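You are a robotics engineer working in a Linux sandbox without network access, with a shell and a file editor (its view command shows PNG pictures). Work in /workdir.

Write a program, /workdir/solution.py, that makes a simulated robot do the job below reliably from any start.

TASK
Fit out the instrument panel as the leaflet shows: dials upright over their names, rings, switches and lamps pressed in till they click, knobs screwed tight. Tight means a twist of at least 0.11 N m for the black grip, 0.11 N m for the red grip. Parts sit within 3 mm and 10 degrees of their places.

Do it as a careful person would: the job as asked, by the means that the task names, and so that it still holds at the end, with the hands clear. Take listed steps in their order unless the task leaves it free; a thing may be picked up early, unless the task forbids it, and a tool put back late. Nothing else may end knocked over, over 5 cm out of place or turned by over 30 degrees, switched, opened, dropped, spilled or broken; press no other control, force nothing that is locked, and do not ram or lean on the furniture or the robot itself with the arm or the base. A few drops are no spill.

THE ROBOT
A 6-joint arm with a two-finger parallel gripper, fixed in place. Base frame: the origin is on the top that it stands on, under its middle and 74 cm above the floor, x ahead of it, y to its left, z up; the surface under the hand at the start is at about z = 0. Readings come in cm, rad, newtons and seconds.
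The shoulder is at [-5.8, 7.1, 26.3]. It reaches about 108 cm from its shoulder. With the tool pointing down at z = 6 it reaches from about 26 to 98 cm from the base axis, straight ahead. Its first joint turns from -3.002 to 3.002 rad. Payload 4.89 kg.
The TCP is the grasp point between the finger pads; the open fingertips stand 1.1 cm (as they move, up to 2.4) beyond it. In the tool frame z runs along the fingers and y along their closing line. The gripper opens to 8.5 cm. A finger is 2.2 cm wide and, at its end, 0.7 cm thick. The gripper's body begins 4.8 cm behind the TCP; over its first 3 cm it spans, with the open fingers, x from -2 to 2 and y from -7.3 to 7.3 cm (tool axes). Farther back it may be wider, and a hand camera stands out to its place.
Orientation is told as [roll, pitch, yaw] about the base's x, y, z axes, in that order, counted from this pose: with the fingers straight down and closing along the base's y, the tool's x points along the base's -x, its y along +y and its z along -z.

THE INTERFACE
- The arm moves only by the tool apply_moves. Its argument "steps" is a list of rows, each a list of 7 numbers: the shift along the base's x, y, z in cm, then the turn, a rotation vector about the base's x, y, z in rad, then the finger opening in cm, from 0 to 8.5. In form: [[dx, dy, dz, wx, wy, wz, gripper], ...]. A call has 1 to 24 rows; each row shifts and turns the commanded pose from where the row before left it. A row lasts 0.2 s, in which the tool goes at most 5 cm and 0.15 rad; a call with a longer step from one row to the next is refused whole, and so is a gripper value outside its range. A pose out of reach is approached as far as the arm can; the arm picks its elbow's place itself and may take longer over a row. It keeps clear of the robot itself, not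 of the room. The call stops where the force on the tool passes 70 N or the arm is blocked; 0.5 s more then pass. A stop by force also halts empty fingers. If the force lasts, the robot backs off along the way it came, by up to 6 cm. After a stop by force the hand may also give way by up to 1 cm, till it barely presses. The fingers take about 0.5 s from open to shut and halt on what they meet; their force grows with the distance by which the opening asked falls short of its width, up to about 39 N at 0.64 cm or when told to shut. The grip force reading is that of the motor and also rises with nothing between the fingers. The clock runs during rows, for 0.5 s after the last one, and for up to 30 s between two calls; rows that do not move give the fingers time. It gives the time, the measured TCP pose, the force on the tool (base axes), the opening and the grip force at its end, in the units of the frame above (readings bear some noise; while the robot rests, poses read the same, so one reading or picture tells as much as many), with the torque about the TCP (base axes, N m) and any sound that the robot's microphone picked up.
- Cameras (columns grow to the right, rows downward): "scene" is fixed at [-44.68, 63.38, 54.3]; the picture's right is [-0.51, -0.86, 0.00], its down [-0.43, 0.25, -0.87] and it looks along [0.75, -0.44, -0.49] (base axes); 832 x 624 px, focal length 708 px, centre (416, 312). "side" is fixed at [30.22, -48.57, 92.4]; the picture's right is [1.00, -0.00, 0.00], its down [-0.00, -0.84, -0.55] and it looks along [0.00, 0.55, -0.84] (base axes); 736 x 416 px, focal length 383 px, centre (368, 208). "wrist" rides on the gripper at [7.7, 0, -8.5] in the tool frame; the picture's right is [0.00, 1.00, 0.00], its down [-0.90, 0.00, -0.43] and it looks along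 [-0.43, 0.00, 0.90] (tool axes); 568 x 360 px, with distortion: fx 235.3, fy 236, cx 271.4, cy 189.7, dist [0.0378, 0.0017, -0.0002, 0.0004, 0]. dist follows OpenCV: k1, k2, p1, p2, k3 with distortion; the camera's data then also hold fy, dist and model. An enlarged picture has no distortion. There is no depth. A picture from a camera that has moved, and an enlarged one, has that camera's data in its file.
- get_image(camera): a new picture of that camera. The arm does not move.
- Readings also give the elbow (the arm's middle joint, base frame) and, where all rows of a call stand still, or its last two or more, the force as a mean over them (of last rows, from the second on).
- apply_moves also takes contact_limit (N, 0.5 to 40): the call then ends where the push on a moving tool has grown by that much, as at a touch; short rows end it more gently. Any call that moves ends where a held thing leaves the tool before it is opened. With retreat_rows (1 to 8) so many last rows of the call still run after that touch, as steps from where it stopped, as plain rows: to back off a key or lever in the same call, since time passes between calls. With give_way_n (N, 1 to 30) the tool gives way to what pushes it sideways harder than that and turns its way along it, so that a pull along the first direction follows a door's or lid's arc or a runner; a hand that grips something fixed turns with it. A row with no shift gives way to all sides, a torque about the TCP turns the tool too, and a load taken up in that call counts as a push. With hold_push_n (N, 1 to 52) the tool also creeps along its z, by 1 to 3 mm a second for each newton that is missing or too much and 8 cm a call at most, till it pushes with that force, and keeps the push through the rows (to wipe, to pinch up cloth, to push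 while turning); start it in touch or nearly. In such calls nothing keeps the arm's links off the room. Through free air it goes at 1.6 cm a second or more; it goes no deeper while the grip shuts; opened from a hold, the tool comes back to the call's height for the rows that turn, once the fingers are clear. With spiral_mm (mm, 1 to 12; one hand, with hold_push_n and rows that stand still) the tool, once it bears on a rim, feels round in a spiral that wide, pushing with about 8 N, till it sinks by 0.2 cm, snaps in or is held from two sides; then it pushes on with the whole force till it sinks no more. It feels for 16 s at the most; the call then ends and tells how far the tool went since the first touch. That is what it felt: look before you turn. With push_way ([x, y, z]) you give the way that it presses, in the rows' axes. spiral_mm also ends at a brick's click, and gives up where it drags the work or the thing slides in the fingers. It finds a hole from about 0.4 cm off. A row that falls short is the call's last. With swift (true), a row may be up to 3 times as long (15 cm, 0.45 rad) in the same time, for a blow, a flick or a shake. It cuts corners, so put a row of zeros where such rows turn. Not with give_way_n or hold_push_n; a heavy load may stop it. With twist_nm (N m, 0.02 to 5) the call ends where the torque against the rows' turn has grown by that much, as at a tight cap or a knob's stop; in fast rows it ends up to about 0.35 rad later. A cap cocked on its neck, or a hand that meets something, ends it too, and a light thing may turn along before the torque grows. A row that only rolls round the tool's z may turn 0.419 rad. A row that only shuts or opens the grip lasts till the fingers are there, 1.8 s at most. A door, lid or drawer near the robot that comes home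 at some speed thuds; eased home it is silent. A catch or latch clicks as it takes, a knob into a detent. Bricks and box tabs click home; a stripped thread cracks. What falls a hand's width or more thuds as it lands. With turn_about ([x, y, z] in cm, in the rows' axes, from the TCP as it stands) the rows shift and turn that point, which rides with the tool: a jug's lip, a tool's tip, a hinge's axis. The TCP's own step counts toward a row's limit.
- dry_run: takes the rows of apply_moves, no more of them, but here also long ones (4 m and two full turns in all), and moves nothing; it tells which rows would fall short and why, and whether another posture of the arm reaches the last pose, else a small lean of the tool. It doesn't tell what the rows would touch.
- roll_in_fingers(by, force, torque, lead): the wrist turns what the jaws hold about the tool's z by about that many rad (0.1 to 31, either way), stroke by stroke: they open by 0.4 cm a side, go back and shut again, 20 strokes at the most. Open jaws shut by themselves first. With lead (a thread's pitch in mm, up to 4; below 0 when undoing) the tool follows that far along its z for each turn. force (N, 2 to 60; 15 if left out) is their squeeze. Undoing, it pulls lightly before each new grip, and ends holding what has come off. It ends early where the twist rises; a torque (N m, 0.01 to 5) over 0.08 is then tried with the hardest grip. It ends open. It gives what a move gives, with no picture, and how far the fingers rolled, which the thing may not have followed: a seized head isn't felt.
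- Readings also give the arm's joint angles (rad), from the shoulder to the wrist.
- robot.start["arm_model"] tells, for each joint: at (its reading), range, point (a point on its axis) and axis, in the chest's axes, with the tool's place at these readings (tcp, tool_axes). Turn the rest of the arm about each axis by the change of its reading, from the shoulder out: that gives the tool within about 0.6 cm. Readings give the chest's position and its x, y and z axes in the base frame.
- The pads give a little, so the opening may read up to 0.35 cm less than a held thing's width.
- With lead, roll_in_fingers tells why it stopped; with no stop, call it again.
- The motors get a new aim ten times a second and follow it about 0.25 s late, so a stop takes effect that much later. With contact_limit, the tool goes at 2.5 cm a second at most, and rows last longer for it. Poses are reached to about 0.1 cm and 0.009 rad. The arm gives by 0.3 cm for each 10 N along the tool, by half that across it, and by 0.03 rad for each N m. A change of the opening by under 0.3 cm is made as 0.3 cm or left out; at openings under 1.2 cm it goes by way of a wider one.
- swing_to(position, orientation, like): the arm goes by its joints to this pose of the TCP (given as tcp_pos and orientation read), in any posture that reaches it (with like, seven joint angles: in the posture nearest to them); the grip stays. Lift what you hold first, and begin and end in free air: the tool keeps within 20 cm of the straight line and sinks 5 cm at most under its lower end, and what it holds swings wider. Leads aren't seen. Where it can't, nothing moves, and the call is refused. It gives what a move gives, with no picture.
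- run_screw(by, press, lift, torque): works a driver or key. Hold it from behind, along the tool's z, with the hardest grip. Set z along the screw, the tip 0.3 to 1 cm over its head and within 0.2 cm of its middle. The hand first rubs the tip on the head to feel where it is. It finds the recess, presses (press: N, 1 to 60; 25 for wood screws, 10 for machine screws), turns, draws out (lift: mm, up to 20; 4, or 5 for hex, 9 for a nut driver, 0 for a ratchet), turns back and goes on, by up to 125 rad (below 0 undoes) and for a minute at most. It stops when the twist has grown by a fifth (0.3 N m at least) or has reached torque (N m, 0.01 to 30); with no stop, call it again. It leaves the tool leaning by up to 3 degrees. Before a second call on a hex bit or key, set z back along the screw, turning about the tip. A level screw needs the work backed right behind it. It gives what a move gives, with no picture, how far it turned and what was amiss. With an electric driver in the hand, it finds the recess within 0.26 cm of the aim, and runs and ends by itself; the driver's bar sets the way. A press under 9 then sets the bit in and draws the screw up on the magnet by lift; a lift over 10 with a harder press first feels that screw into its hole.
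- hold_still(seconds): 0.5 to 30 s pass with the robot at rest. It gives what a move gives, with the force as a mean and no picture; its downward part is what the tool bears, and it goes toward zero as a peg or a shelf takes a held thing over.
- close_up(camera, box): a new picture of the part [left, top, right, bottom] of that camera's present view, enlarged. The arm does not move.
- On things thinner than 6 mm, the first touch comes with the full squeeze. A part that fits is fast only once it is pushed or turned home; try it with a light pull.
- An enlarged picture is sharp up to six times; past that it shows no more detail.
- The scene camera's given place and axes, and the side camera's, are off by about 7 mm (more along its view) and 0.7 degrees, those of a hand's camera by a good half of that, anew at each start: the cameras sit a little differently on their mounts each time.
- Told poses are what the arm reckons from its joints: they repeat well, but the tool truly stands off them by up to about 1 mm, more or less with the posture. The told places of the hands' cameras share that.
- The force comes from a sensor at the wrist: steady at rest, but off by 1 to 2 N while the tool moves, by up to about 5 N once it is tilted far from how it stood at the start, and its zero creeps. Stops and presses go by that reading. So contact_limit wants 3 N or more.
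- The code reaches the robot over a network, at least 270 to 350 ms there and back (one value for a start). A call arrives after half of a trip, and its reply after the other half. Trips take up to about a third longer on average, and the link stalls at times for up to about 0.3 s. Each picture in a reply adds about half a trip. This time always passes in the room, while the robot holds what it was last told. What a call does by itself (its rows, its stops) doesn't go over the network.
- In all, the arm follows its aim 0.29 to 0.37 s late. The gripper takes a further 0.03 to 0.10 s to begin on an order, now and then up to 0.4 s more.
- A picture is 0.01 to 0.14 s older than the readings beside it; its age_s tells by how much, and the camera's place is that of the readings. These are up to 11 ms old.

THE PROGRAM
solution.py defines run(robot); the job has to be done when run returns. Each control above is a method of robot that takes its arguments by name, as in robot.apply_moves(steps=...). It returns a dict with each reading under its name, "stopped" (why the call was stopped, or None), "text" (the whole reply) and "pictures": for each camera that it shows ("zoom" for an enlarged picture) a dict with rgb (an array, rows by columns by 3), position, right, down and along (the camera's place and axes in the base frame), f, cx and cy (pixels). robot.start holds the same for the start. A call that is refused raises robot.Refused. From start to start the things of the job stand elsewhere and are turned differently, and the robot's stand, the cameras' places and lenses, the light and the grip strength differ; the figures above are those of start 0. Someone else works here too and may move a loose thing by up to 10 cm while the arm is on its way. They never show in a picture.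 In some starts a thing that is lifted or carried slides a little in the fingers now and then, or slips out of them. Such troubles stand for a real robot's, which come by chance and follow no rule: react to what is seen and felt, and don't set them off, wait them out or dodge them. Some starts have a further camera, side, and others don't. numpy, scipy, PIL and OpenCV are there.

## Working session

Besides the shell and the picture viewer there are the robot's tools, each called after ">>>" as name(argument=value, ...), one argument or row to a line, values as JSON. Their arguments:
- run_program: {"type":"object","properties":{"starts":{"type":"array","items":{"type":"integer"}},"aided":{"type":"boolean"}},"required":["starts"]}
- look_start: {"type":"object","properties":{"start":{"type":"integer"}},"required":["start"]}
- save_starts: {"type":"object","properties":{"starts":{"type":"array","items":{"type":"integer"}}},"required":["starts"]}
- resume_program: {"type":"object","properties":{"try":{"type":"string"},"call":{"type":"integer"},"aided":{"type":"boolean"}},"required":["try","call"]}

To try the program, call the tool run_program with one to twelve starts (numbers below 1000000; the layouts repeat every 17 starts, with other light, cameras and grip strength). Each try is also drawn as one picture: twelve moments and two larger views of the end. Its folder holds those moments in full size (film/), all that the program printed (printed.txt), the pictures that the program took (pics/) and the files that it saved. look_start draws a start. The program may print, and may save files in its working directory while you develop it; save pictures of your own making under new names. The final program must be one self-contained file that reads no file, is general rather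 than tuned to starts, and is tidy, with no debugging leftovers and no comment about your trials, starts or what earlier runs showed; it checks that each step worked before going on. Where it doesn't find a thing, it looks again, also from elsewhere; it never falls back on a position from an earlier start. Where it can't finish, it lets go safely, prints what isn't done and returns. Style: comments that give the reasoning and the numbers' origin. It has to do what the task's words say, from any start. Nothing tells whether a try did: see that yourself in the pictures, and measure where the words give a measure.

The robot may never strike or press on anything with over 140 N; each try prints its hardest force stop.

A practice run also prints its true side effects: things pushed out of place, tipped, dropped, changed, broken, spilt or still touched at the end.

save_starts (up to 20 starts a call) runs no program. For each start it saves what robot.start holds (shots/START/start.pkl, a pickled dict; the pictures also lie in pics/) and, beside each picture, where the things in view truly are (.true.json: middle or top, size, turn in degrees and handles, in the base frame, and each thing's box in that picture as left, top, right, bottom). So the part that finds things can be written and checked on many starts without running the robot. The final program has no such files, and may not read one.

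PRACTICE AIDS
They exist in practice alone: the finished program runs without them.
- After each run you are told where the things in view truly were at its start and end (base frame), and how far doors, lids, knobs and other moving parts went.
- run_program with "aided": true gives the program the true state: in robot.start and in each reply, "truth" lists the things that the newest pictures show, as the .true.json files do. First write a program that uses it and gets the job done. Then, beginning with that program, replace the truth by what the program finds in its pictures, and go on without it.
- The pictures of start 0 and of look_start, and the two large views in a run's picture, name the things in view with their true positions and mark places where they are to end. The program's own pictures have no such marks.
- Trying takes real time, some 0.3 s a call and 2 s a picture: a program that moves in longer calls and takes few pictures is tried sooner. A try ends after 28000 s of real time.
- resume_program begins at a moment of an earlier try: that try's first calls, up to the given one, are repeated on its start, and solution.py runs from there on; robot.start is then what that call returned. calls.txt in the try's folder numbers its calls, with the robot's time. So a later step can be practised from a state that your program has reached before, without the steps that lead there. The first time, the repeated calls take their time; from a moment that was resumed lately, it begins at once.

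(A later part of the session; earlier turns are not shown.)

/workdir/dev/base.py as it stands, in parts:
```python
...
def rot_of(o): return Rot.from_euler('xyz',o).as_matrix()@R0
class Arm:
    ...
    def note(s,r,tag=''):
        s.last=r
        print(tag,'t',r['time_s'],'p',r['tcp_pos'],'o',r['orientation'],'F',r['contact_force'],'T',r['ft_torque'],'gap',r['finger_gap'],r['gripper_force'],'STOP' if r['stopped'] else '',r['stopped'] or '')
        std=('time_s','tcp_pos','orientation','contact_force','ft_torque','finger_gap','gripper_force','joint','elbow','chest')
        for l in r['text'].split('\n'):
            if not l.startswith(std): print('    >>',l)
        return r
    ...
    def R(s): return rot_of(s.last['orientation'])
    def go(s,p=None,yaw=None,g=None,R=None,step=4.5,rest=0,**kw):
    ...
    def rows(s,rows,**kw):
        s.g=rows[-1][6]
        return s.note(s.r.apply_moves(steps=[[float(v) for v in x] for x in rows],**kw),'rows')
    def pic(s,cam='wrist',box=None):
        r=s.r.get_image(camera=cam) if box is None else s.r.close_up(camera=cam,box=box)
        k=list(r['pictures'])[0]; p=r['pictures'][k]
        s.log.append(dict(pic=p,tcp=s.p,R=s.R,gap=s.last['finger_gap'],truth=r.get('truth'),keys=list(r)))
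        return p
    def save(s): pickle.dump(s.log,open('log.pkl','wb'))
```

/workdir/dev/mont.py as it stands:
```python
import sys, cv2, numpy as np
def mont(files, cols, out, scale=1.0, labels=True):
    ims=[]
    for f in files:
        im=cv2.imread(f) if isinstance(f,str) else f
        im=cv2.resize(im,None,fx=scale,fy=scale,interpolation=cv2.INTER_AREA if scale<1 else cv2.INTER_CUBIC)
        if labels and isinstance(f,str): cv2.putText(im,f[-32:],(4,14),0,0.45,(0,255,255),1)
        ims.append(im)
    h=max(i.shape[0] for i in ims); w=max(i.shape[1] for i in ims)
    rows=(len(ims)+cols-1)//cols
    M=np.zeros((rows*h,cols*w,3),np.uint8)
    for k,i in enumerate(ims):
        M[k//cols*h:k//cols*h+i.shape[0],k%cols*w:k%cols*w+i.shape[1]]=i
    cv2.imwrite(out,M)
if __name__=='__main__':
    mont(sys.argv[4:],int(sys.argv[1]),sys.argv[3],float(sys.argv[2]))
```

View /workdir/dev/m1.png

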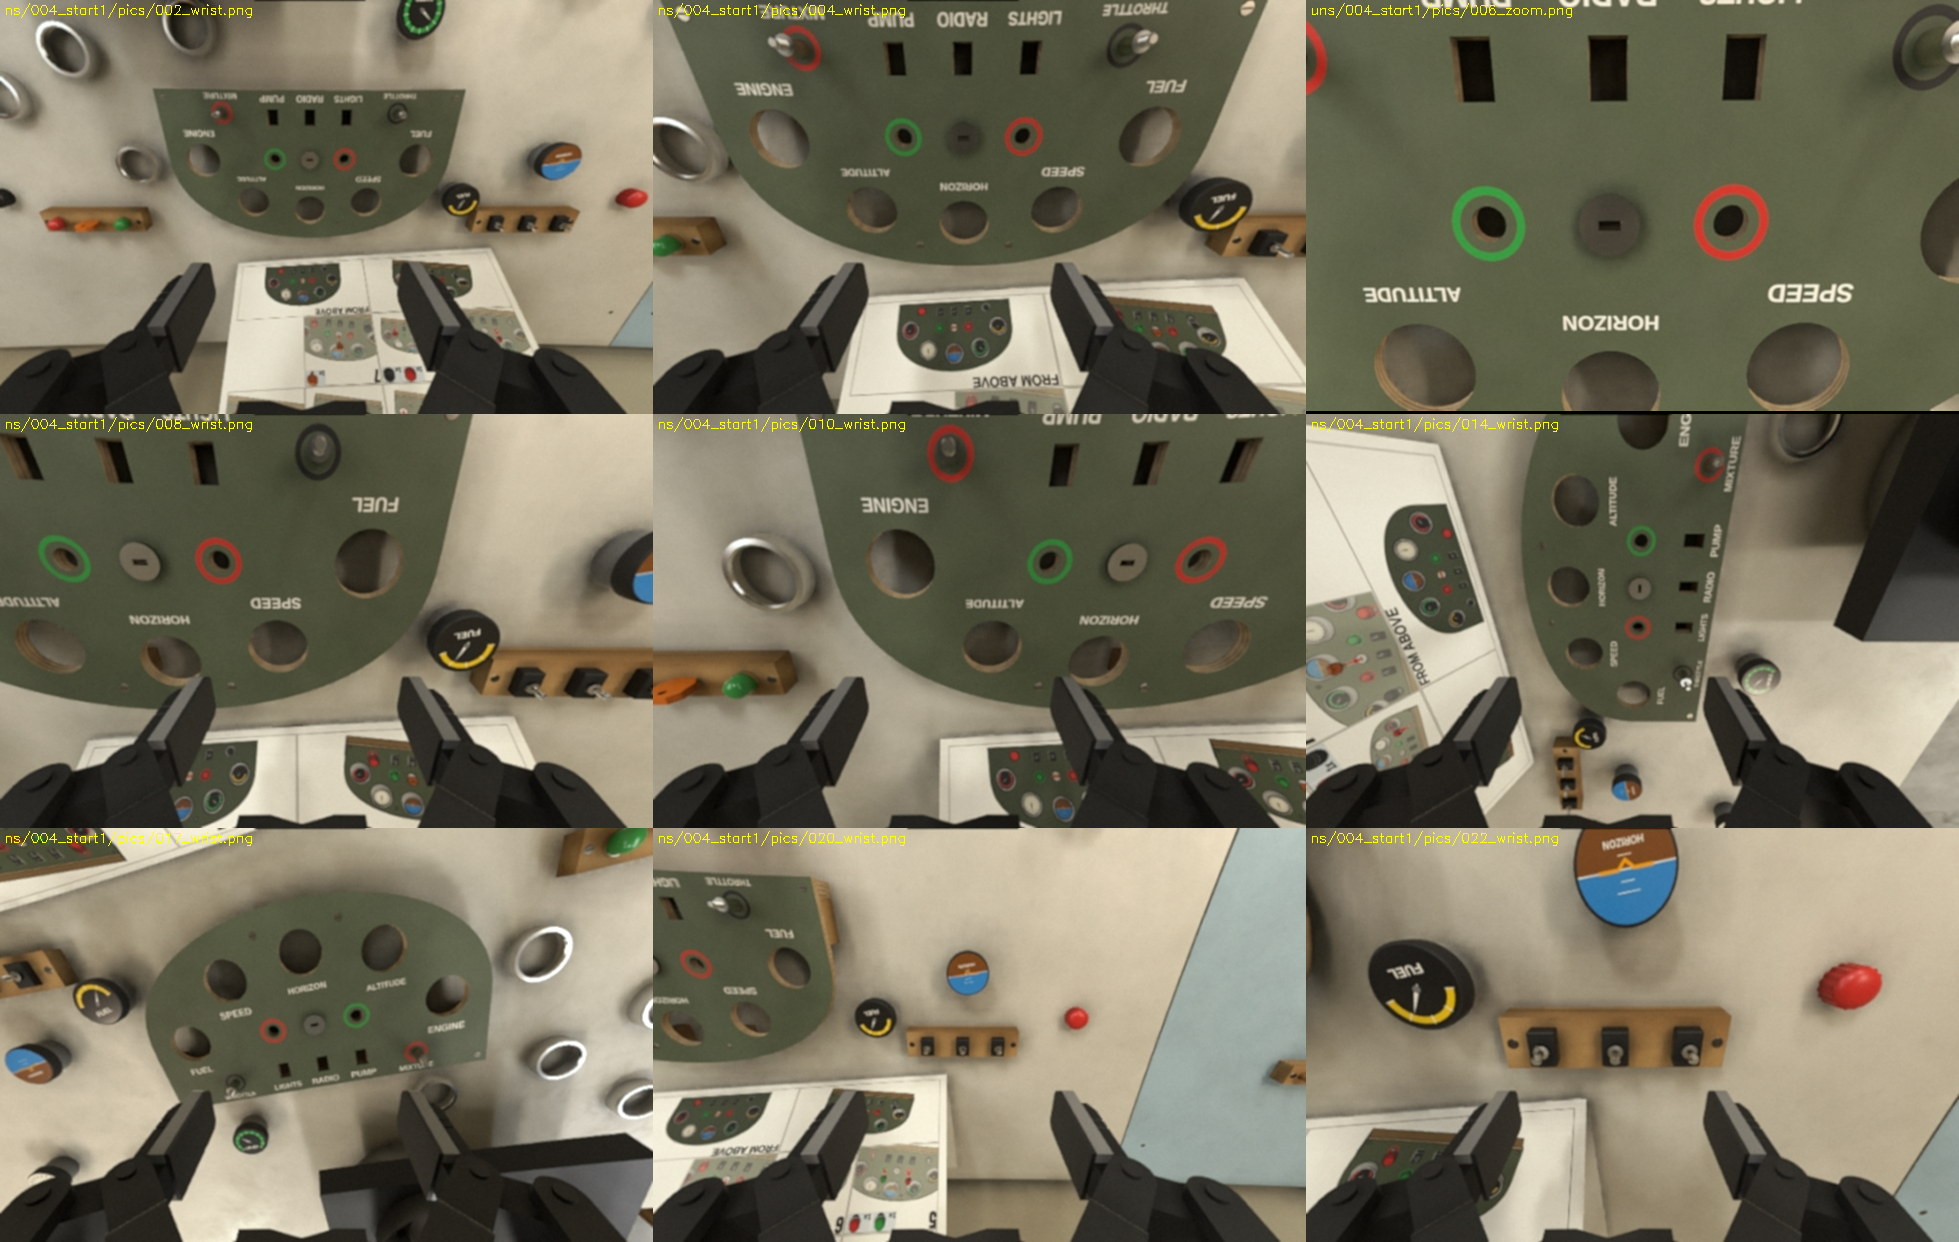

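View /workdir/dev/m2.png

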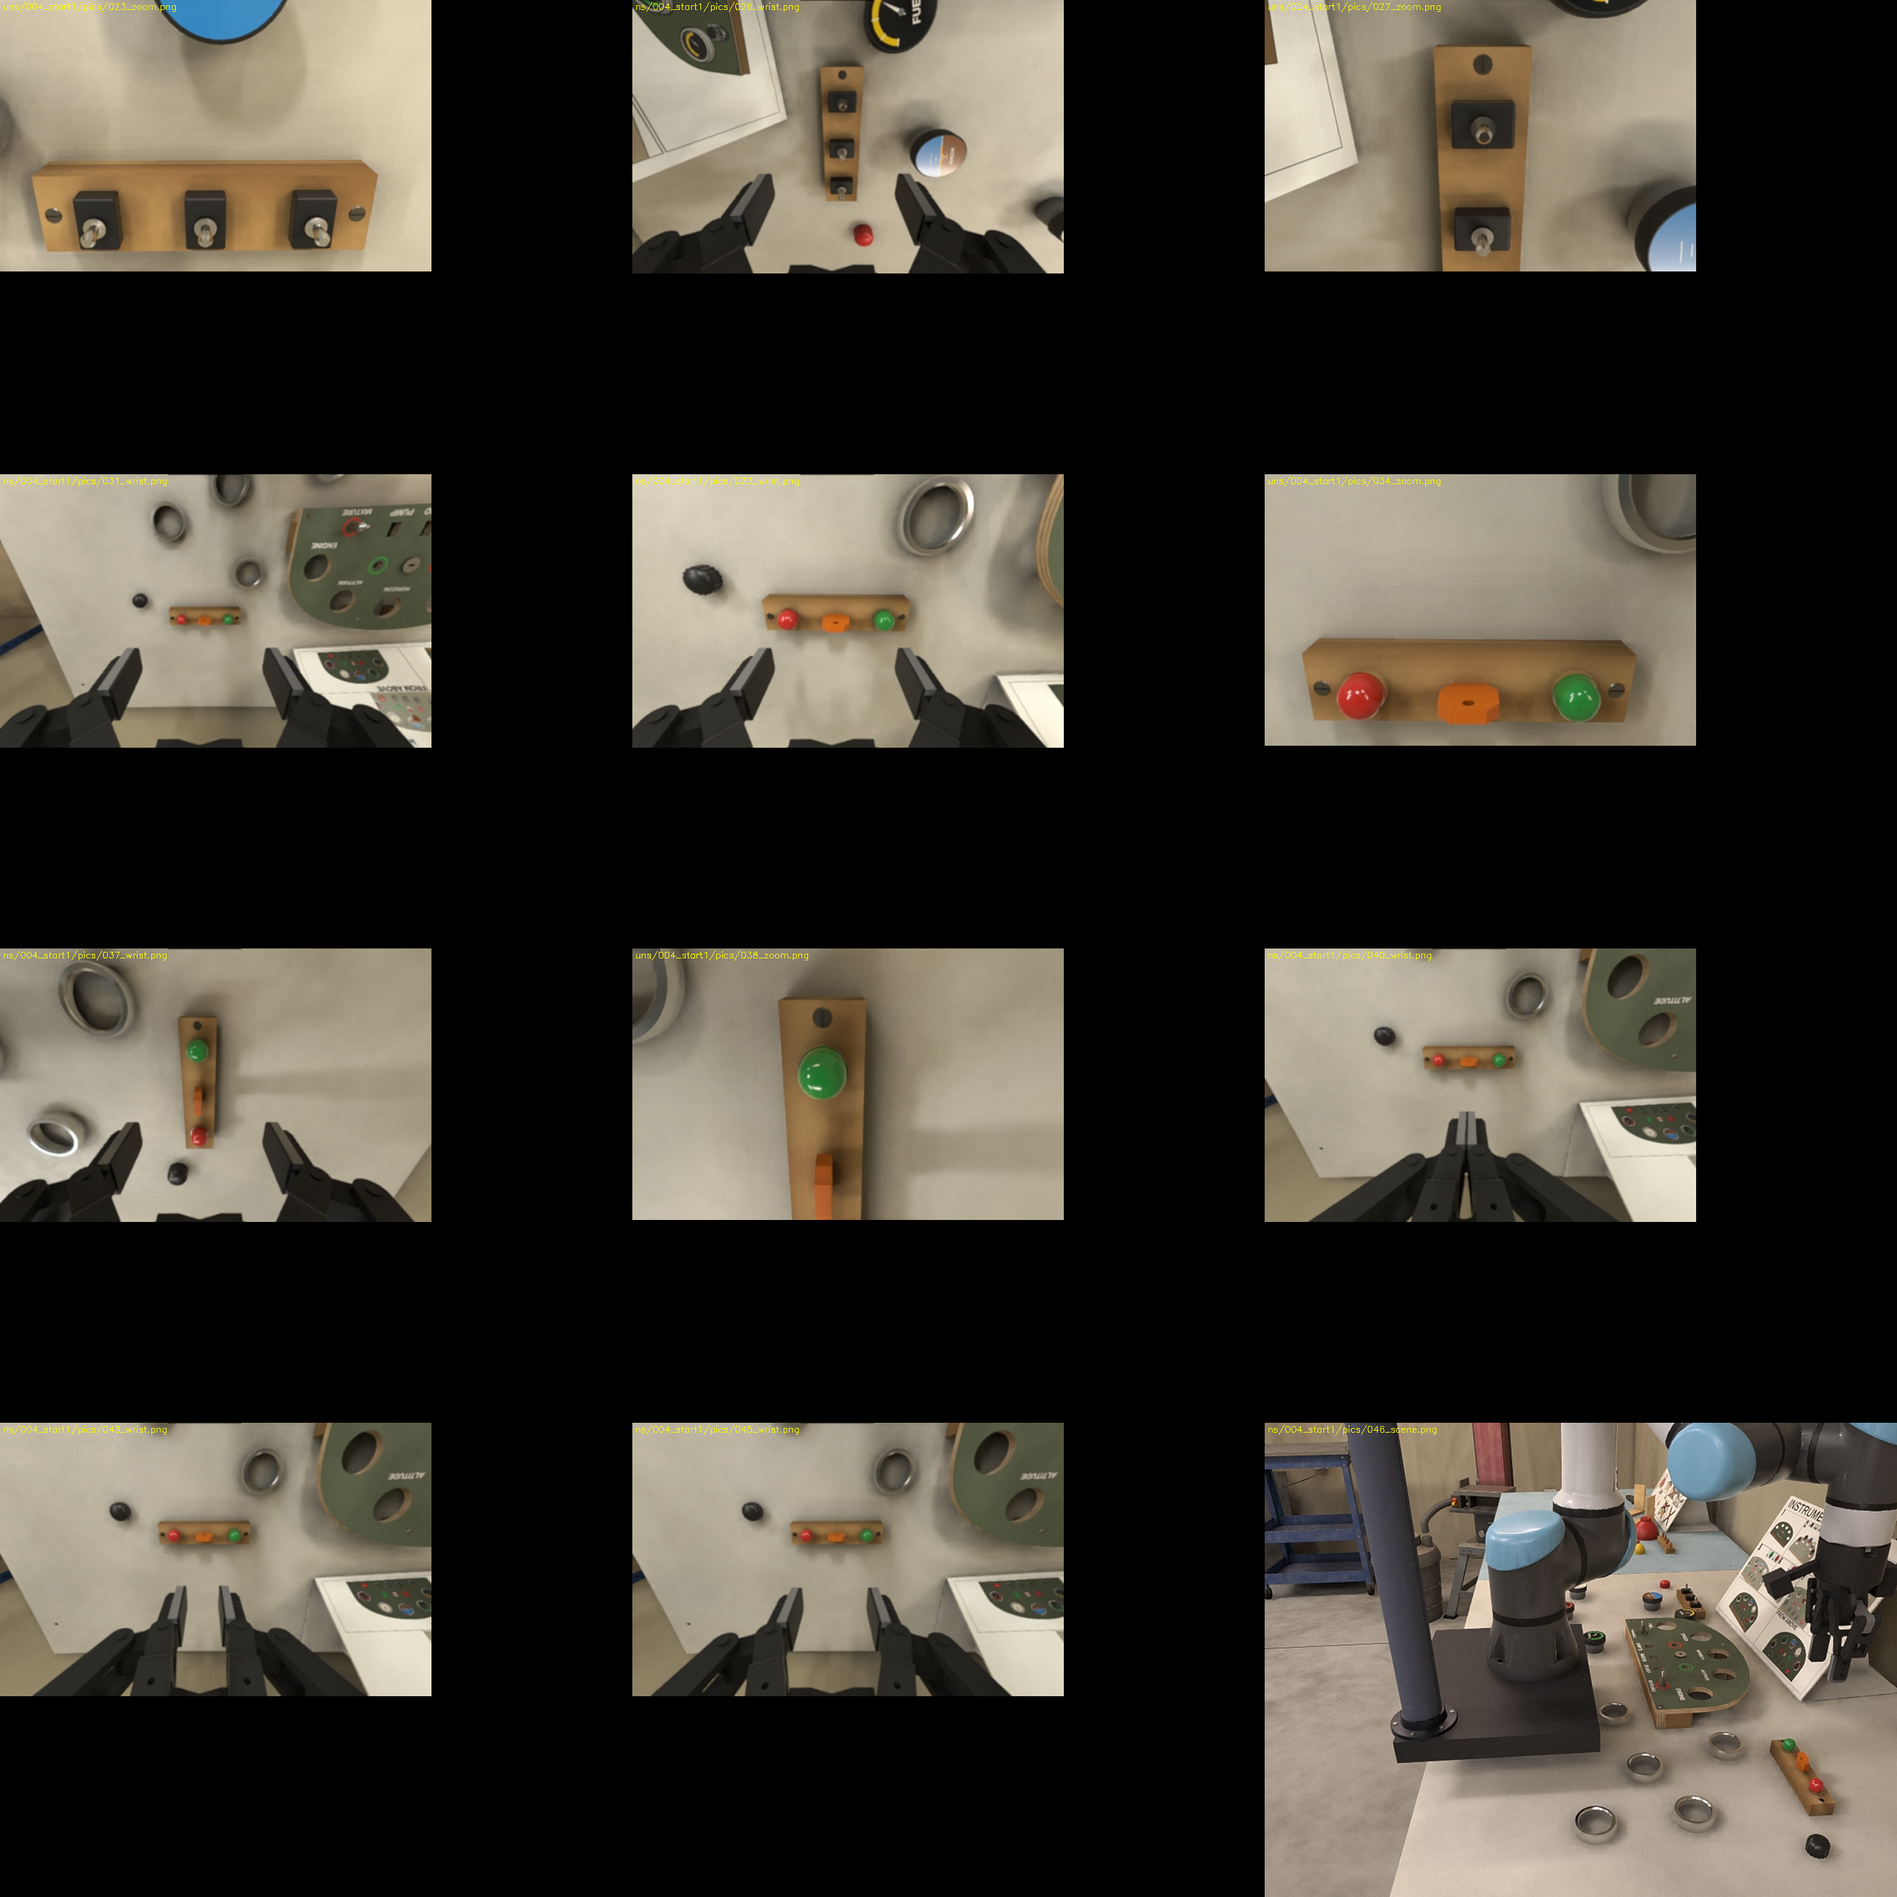

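```bash
cd /workdir; cat > dev/lay.py <<'E'
import pickle, json, numpy as np, glob
def truth(s):
    T={}
    for f in glob.glob(f'/workdir/shots/{s}/pics/*.true.json'):
        for t in json.load(open(f))['things']:
            T[(t['name'],tuple(t['centre']))]=t
    return list(T.values())
def frame(T):
    k=[t for t in T if t['name']=='starter key'][0]
    a=np.radians(k['yaw']); X=np.array([np.cos(a),np.sin(a)]); Y=np.array([-X[1],X[0]])
    o=np.array(k['centre'][:2])-32*X
    return o,X,Y,a
if __name__=='__main__':
  for s in range(17):
    T=truth(s); o,X,Y,a=frame(T)
    print(s,'o',o.round(1),'yaw',np.degrees(a).round(),'n',len(T))
    out=[]
    for t in T:
        if 'gauge' in t['name'] or 'ring' in t['name']:
            c=np.array(t['centre'][:2]); r=np.linalg.norm(c-[6,0])
            out.append('%s(%.0f,%.0f|r%.0f%s)'%(t['name'][:2],c[0],c[1],r,'|%d'%((t['yaw']-np.degrees(a)+180)%360-180) if 'gauge' in t['name'] else ''))
    print('   ',' '.join(out))
E
python3 dev/lay.py
```

```text
0 o [37.9 23.6] yaw -45.0 n 16
    fu(18,33|r35|30) sp(7,28|r28|-18) ho(8,45|r45|-9) al(-6,32|r34|59) en(0,38|r39|-4) be(29,-11|r26) be(47,-11|r42) be(52,-21|r51) be(47,2|r41) be(55,-6|r49)
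1 o [43.5 10. ] yaw -90.0 n 16
    fu(40,32|r46|13) sp(18,22|r25|1) ho(34,43|r51|10) al(17,52|r53|76) en(13,39|r39|8) be(19,-4|r14) be(22,-18|r24) be(14,-29|r30) be(35,-14|r32) be(27,-28|r35)
2 o [37.9 23.7] yaw -45.0 n 16
    fu(26,36|r41|0) sp(16,32|r34|-8) ho(9,28|r28|23) al(-7,28|r31|18) en(7,43|r43|-23) be(39,-8|r34) be(47,-11|r42) be(54,-17|r51) be(47,5|r42) be(53,-4|r47)
3 o [ 55.  -38.5] yaw 180.0 n 16
    fu(76,-29|r76|27) sp(77,-12|r72|-16) ho(85,-29|r85|-25) al(98,-18|r94|79) en(90,-12|r84|-10) be(42,-8|r37) be(25,-10|r22) be(25,-20|r28) be(31,-30|r39) be(18,-31|r33)
4 o [43.5 10. ] yaw -90.0 n 16
    fu(41,28|r45|28) sp(32,35|r44|-70) ho(34,46|r54|2) al(25,53|r57|77) en(16,42|r43|-25) be(22,-12|r21) be(18,-22|r25) be(19,-35|r37) be(36,-15|r33) be(27,-22|r30)
5 o [43.5 10. ] yaw -90.0 n 16
    fu(38,31|r44|13) sp(16,29|r31|-71) ho(37,40|r51|1) al(21,52|r54|86) en(18,38|r40|-31) be(19,-14|r19) be(25,-24|r30) be(25,-36|r40) be(33,-13|r30) be(35,-26|r39)
6 o [43.5  0. ] yaw -90.0 n 16
    fu(43,20|r42|36) sp(20,20|r24|-51) ho(35,27|r40|2) al(12,36|r37|26) en(25,28|r34|-2) be(17,-12|r16) be(20,-22|r26) be(13,-34|r35) be(44,-17|r42) be(35,-35|r45)
7 o [37.9 23.6] yaw -45.0 n 16
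    fu(25,36|r40|12) sp(10,31|r31|-5) ho(8,40|r40|-11) al(-10,34|r38|43) en(1,33|r33|-3) be(34,-7|r29) be(42,-11|r38) be(50,-25|r51) be(47,1|r41) be(59,-6|r53)
8 o [37.9 23.6] yaw -45.0 n 16
    fu(14,34|r36|47) sp(4,19|r19|-60) ho(9,26|r27|9) al(-12,33|r38|71) en(1,35|r35|-20) be(40,-8|r35) be(46,-16|r43) be(56,-22|r54) be(50,6|r44) be(55,-10|r50)
9 o [37.9 23.7] yaw -45.0 n 16
    fu(19,34|r36|22) sp(1,16|r17|-5) ho(7,24|r24|-4) al(-9,43|r45|79) en(6,36|r36|-20) be(33,-9|r28) be(42,-21|r41) be(48,-14|r45) be(47,4|r41) be(42,-5|r37)
10 o [43.5 50. ] yaw -90.0 n 16
    fu(35,74|r79|22) sp(27,75|r78|-3) ho(33,83|r88|-6) al(26,92|r94|29) en(15,81|r81|-46) be(18,26|r28) be(20,16|r21) be(34,6|r29) be(32,24|r35) be(36,15|r33)
11 o [43.5 50. ] yaw -90.0 n 16
    fu(35,73|r78|40) sp(17,65|r66|-26) ho(36,80|r86|-3) al(22,95|r96|61) en(19,78|r79|-2) be(16,33|r34) be(25,22|r29) be(35,3|r29) be(45,34|r52) be(38,24|r40)
12 o [37.9 23.6] yaw -45.0 n 16
    fu(18,35|r38|11) sp(8,19|r19|-20) ho(11,30|r30|-8) al(-13,32|r37|48) en(7,44|r44|9) be(39,-14|r36) be(49,-12|r44) be(64,-17|r60) be(49,6|r43) be(54,-4|r48)
13 o [43.5 10. ] yaw -90.0 n 16
    fu(34,35|r45|14) sp(12,32|r33|2) ho(34,46|r54|5) al(27,54|r58|64) en(20,42|r44|8) be(17,-5|r12) be(23,-14|r22) be(19,-34|r37) be(39,-10|r35) be(29,-26|r35)
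14 o [43.5 30. ] yaw -90.0 n 16
    fu(36,50|r58|23) sp(14,52|r53|-30) ho(22,54|r57|-16) al(36,65|r71|40) en(27,64|r67|-33) be(23,8|r19) be(17,-6|r13) be(33,-18|r33) be(37,5|r31) be(27,-5|r22)
15 o [37.9 23.6] yaw -45.0 n 16
    fu(24,36|r41|16) sp(0,20|r21|-63) ho(12,33|r34|32) al(-6,28|r30|43) en(-0,39|r39|10) be(34,-13|r31) be(45,-16|r42) be(56,-18|r53) be(48,-1|r42) be(54,-8|r48)
16 o [37.9 23.7] yaw -45.0 n 16
    fu(19,34|r36|17) sp(5,17|r17|-32) ho(8,30|r30|-4) al(-10,33|r36|42) en(5,42|r42|-40) be(33,-10|r28) be(43,-6|r38) be(49,-18|r47) be(51,7|r46) be(58,-5|r52)
```

```bash
cd /workdir; cat > dev/vis.py <<'E'
import numpy as np, cv2, pickle, json
from scipy.spatial.transform import Rotation as Rot
class View:
    def __init__(s,p):
        s.rgb=p.get('rgb'); s.c=np.array(p['position'],float)
        M=np.array([p['right'],p['down'],p['along']],float).T
        u,_,vt=np.linalg.svd(M); s.R=u@vt
        s.fx=p['f']; s.fy=p.get('fy',p['f']); s.cx=p['cx']; s.cy=p['cy']
        s.d=np.array(p.get('dist',[0]*5),float)
    def project(s,P):
        q=(np.asarray(P,float)-s.c)@s.R
        x=q[...,0]/q[...,2]; y=q[...,1]/q[...,2]; r2=x*x+y*y; k1,k2,p1,p2,k3=s.d
        k=1+r2*(k1+r2*(k2+r2*k3))
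        xd=x*k+2*p1*x*y+p2*(r2+2*x*x); yd=y*k+p1*(r2+2*y*y)+2*p2*x*y
        return np.stack([s.fx*xd+s.cx,s.fy*yd+s.cy],-1)
    def ray(s,uv):
        uv=np.asarray(uv,float).reshape(-1,1,2)
        K=np.array([[s.fx,0,s.cx],[0,s.fy,s.cy],[0,0,1]])
        n=cv2.undistortPoints(uv,K,s.d).reshape(-1,2)
        return np.c_[n,np.ones(len(n))]@s.R.T
    def on(s,uv,z):
        d=s.ray(uv); return s.c+d*((z-s.c[2])/d[:,2])[:,None]
    def ortho(s,o,yaw,z,x0,x1,y0,y1,res):
        X=np.array([np.cos(yaw),np.sin(yaw),0]);Y=np.array([-X[1],X[0],0])
        xs=np.arange(x0,x1,res); ys=np.arange(y1,y0,-res)
        P=np.array([o[0],o[1],z])+xs[None,:,None]*X+ys[:,None,None]*Y
        uv=s.project(P).astype(np.float32)
        return cv2.remap(s.rgb,uv[...,0],uv[...,1],cv2.INTER_CUBIC)
def load(f):
    p=json.load(open(f[:-4]+'.json')); p['rgb']=cv2.imread(f)[...,::-1].copy(); return View(p)
def tri(rays):
    A=np.zeros((3,3));b=np.zeros(3)
    for c,d in rays:
        d=d/np.linalg.norm(d); M=np.eye(3)-np.outer(d,d); A+=M; b+=M@c
    return np.linalg.solve(A,b)
E
cat > dev/t1.py <<'E'
import sys; sys.path.insert(0,'dev')
from vis import *
from mont import mont
L=pickle.load(open('runs/004_start1/log.pkl','rb'))
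for l in L[:3]:
    v=View(l['pic']); print(l['R'].T@(v.c-l['tcp']), (l['R'].T@v.R).round(4).tolist(), v.fx,v.fy,v.cx,v.cy)
ims=[View(L[i]['pic']).ortho([43.5,10],-np.pi/2,4.0,-22,22,-22,6,0.05)[...,::-1].copy() for i in (1,3,5,6)]
mont(ims,2,'dev/m1.png')
E
python3 dev/t1.py
```

```text
[ 7.6000558   0.05320978 -8.62983896] [[0.0005, -0.9027, -0.4303], [1.0, 0.0023, -0.0035], [0.0041, -0.4303, 0.9027]] 235.3 236.0 271.4 189.7
[ 7.65496225 -0.02913815 -8.57958647] [[0.0016, -0.9011, -0.4336], [1.0, 0.0006, 0.0025], [-0.002, -0.4336, 0.9011]] 235.3 236.0 271.4 189.7
[ 7.65496225 -0.02913815 -8.57958647] [[0.0016, -0.9009, -0.4339], [1.0, 0.0005, 0.0025], [-0.0021, -0.4339, 0.9009]] 477.3 477.3 267.3 336.4
```

View /workdir/dev/m1.png

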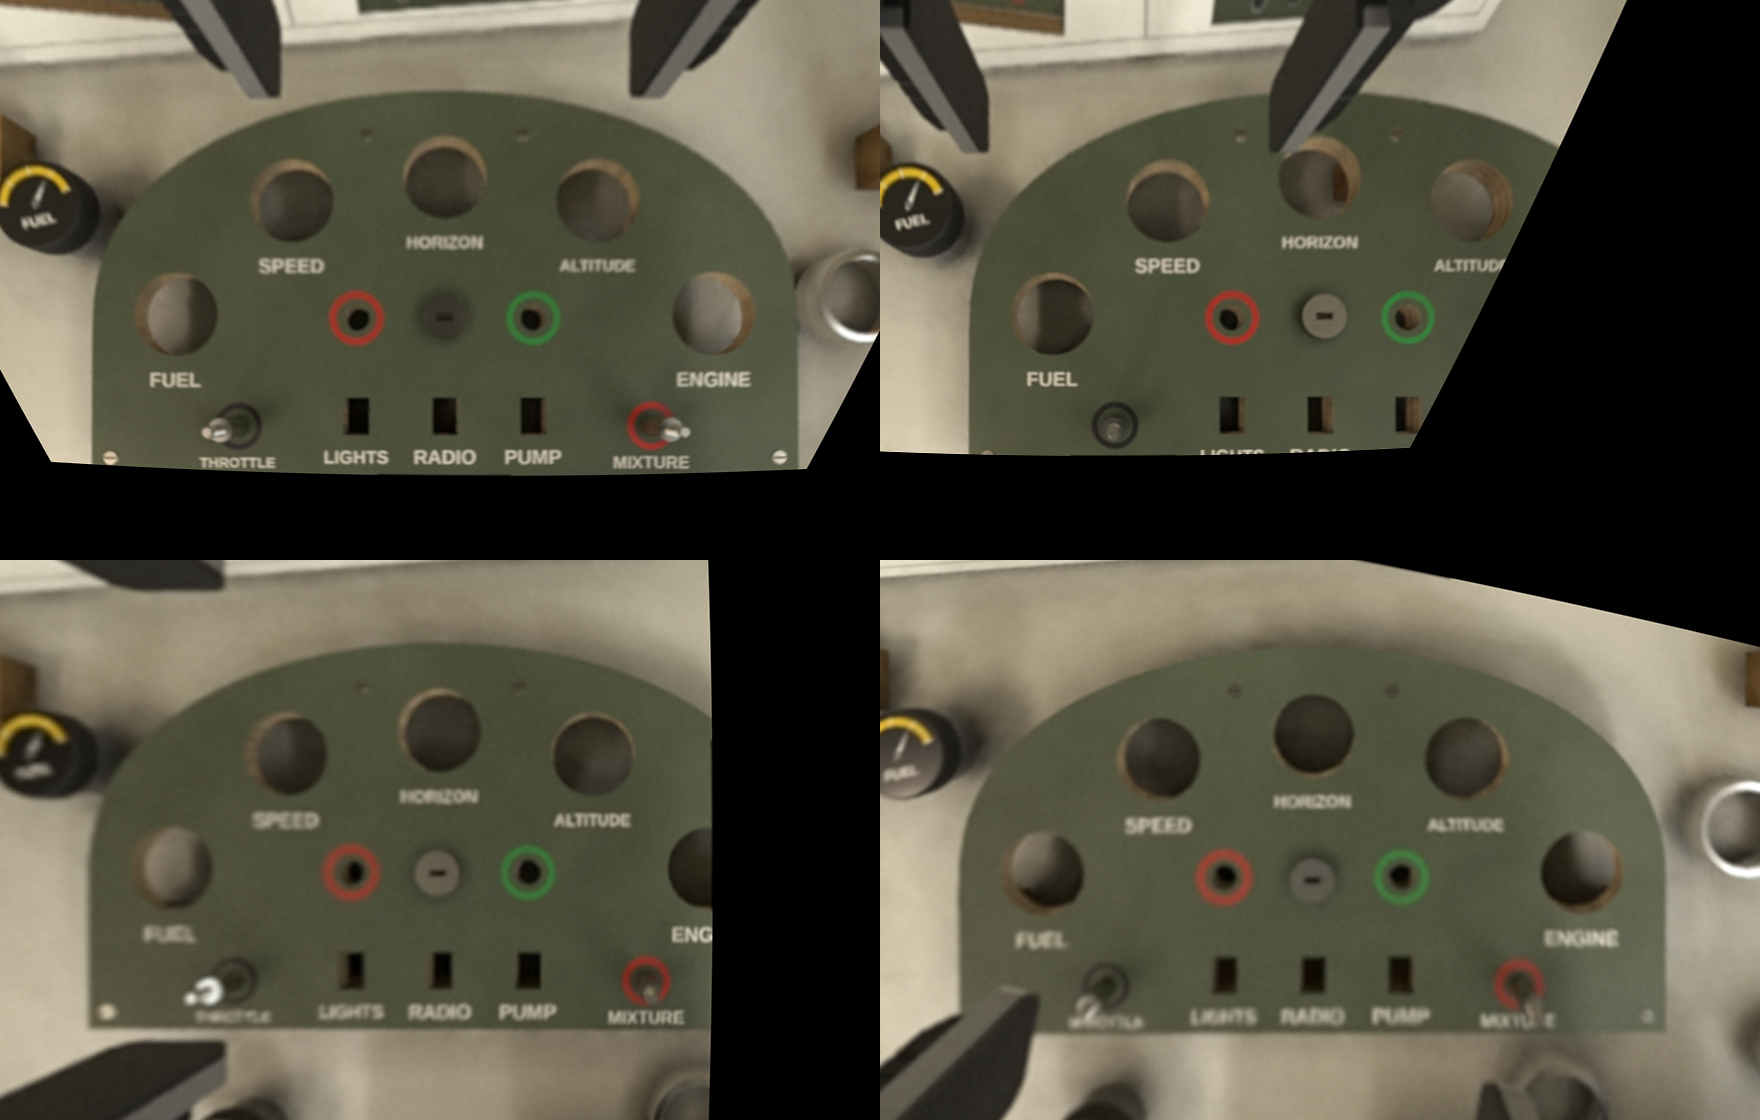

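```bash
cd /workdir; cat dev/base.py > solution.py; cat >> solution.py <<'E'
def run(robot):
    a=Arm(robot)
    def hold(): a.note(robot.hold_still(seconds=0.5),'hold')
    a.go([34,10,18],0); hold(); hold()
    a.rows([[0,0,0,0,0,0,8.5]]); a.rows([[0,0,0,0,0,0,8.5]])
    for i in range(4): a.rows([[0.03,0,0,0,0,0,8.5]])
    hold()
    a.rows([[0,4,0,0,0,0,8.5]]*3);a.rows([[0,-4,0,0,0,0,8.5]]*3); hold()
    print(robot.get_image(camera='wrist')['text'])
    def look(p,yaw,boxes,R=None):
        a.go(p,yaw,R=R,rest=2); hold()
        for b in boxes: a.pic(box=b)
    B=[100,0,460,228]
    look([35,10,18],0,[B]);
    look([34,10,24],0,[B]);
    look([36,18,12],0,[B]);
    look([36,2,12],0,[B]);
    look([35,16,17],np.pi/2,[B]);
    look([35,16,17],0,[]);
    look([35,4,17],-np.pi/2,[B]);
    look([35,10,20],-2.3,[B]);
    look([35,10,20],0,[]);
    look([35,10,20],2.3,[B]);
    look([35,10,20],0,[B],R=rot_of([0.4,0,0]));
    look([35,10,20],0,[B],R=rot_of([-0.4,0,0]));
    look([35,10,20],0,[B],R=rot_of([0,-0.4,0]));
    look([38,10,20],0,[]);
    # side views of studs, parts
    look([38,20.3,12],0,[[200,0,360,100]]);
    look([40,14,12],np.pi/2,[[140,0,460,200]]);
    look([34,10,30],0,[]);
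    a.go([34,10,30],2.8); hold(); a.pic()
    a.go([30,-14,30],2.3); hold(); a.pic()
    a.go([30,-14,30],0); hold()
    for tgt,rv in (([19.2,-3.7,2],[0,0,0]),([19.2,-3.7,2],[0,0.5,0]),([19.2,-3.7,2],[0,0.8,0]),([100,0,3],[0,0,0])):
        d=np.array(tgt)-a.p
        r=robot.dry_run(steps=[[float(v) for v in [*d,*rv,8.5]]]); print(tgt,rv,{k:v for k,v in r.items()})
    a.go([30,-5,10],0,g=8.5)
    a.go([50,-35,10],0,g=8.5)
    for g in (8.5,6.5,5.0,3.0,1.8,0.6,0):
        a.go([50,-35,3.2],0,g=g,rest=2)
        a.rows([[0,0,-0.1,0,0,0,g]]*24,contact_limit=3); hold()
        a.go([50,-35,4],0)
    a.pic('scene',box=[100,150,500,480]);a.pic('side')
    a.save()
E
```

```text
(no output)
```

>>> run_program(
  starts=[1],
)

```text
start 1: the program ran to its end; ended at 177 s after 105 calls; force stops 0; side effects: none; picture: runs/005_start1/film.png
truly, at the start (base frame, cm): fuel gauge middle [39.7, 31.5, 1.7], turned -77.0 degrees; speed gauge middle [18.2, 21.8, 1.7], turned -89.0 degrees; horizon gauge middle [34.3, 42.6, 1.7], turned -80.0 degrees; altitude gauge middle [16.7, 51.8, 1.7], turned -14.0 degrees; engine gauge middle [12.7, 38.9, 1.7], turned -82.0 degrees; starter key middle [43.5, -22.0, 2.6], turned -90.0 degrees; bezel ring middle [19.2, -3.7, 0.8], turned -75.0 degrees; bezel ring middle [22.0, -18.1, 0.8], turned -111.0 degrees; bezel ring middle [13.8, -28.8, 0.8], turned -97.0 degrees; bezel ring middle [35.2, -14.0, 0.8], turned -81.0 degrees; bezel ring middle [26.8, -27.9, 0.8], turned -81.0 degrees; toggle middle [43.5, 46.5, 2.6], turned -90.0 degrees; toggle middle [43.5, 42.0, 2.6], turned -90.0 degrees; toggle middle [43.5, 37.5, 2.6], turned -90.0 degrees; red lens middle [43.5, -26.5, 2.4], turned -90.0 degrees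; green lens middle [43.5, -17.5, 2.4], turned -90.0 degrees
truly, at the end (base frame, cm): fuel gauge middle [39.7, 31.5, 1.7], turned -77.0 degrees; speed gauge middle [18.2, 21.8, 1.7], turned -89.0 degrees; horizon gauge middle [34.3, 42.6, 1.7], turned -80.0 degrees; altitude gauge middle [16.7, 51.8, 1.7], turned -14.0 degrees; engine gauge middle [12.7, 38.9, 1.7], turned -82.0 degrees; starter key middle [43.5, -22.0, 2.6], turned -90.0 degrees; bezel ring middle [19.2, -3.7, 0.8], turned -75.0 degrees; bezel ring middle [22.0, -18.1, 0.8], turned -111.0 degrees; bezel ring middle [13.8, -28.8, 0.8], turned -97.0 degrees; bezel ring middle [35.2, -14.0, 0.8], turned -81.0 degrees; bezel ring middle [26.8, -27.9, 0.8], turned -81.0 degrees; toggle middle [43.5, 46.5, 2.6], turned -90.0 degrees; toggle middle [43.5, 42.0, 2.6], turned -90.0 degrees; toggle middle [43.5, 37.5, 2.6], turned -90.0 degrees; red lens middle [43.5, -26.5, 2.4], turned -90.0 degrees; green lens middle [43.5, -17.5, 2.4], turned -90.0 degrees
.41]
rows t 159.2 p [50.0, -35.0, 2.34] o [-0.002, 0.002, 0.004] F [-0.6, -0.8, 0.3] T [0.12, -0.07, 0.02] gap 1.81 0.1 STOP stopped in row 11: the force on the tool changed by as much as was asked; the commanded pose now lies on the row's line, as far along as the tool got
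    >> stopped in row 11: the force on the tool changed by as much as was asked; the commanded pose now lies on the row's line, as far along as the tool got
hold t 160.4 p [50.0, -35.0, 2.34] o [-0.002, 0.002, 0.004] F [-0.4, -0.7, 0.2] T [0.1, -0.05, 0.01] gap 1.81 0.1  
    >> mean force: [-0.48, -0.77, 0.32]
go [ 50. -35.   4.] t 161.5 p [49.99, -35.0, 4.0] o [-0.002, 0.0, 0.004] F [-0.3, -0.7, -0.5] T [0.1, -0.02, 0.0] gap 1.81 0.1  
go [ 50.  -35.    3.2] t 163.1 p [50.0, -35.02, 3.21] o [0.0, 0.002, -0.005] F [-0.1, -0.5, 0.2] T [0.05, -0.01, 0.0] gap 0.65 0.0  
    >> mean force: [-0.11, -0.66, 0.11]
rows t 166.1 p [50.0, -35.02, 2.35] o [0.002, 0.0, -0.005] F [-0.1, -0.8, 0.2] T [0.1, -0.02, 0.01] gap 0.65 0.0 STOP stopped in row 11: the force on the tool changed by as much as was asked; the commanded pose now lies on the row's line, as far along as the tool got
    >> stopped in row 11: the force on the tool changed by as much as was asked; the commanded pose now lies on the row's line, as far along as the tool got
hold t 167.4 p [50.0, -35.01, 2.35] o [0.0, 0.002, -0.005] F [-0.1, -0.7, 0.0] T [0.09, -0.02, 0.02] gap 0.65 0.0  
    >> mean force: [-0.13, -0.78, 0.07]
go [ 50. -35.   4.] t 168.5 p [49.99, -34.96, 3.94] o [0.002, 0.002, 0.004] F [-0.4, -0.7, -0.5] T [0.09, -0.05, 0.0] gap 0.65 0.2  
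go [ 50.  -35.    3.2] t 170.0 p [50.0, -35.02, 3.25] o [0.002, 0.002, -0.005] F [-0.4, -0.3, 0.7] T [0.02, -0.06, 0.01] gap 0.0 33.8  
    >> mean force: [-0.45, -0.53, 0.5]
rows t 173.2 p [49.99, -35.0, 2.29] o [0.002, 0.002, -0.005] F [-0.5, -1.1, 0.4] T [0.14, -0.08, 0.0] gap 0.0 33.7 STOP stopped in row 12: the force on the tool changed by as much as was asked; the commanded pose now lies on the row's line, as far along as the tool got
    >> stopped in row 12: the force on the tool changed by as much as was asked; the commanded pose now lies on the row's line, as far along as the tool got
hold t 174.5 p [49.99, -35.0, 2.29] o [0.002, 0.002, -0.005] F [-0.5, -1.0, 0.3] T [0.13, -0.06, 0.01] gap 0.0 33.1  
    >> mean force: [-0.49, -1.05, 0.29]
go [ 50. -35.   4.] t 175.6 p [49.95, -34.98, 3.98] o [0.002, -0.007, 0.004] F [-0.4, -0.5, -0.8] T [0.05, -0.06, -0.01] gap 0.0 33.7
```

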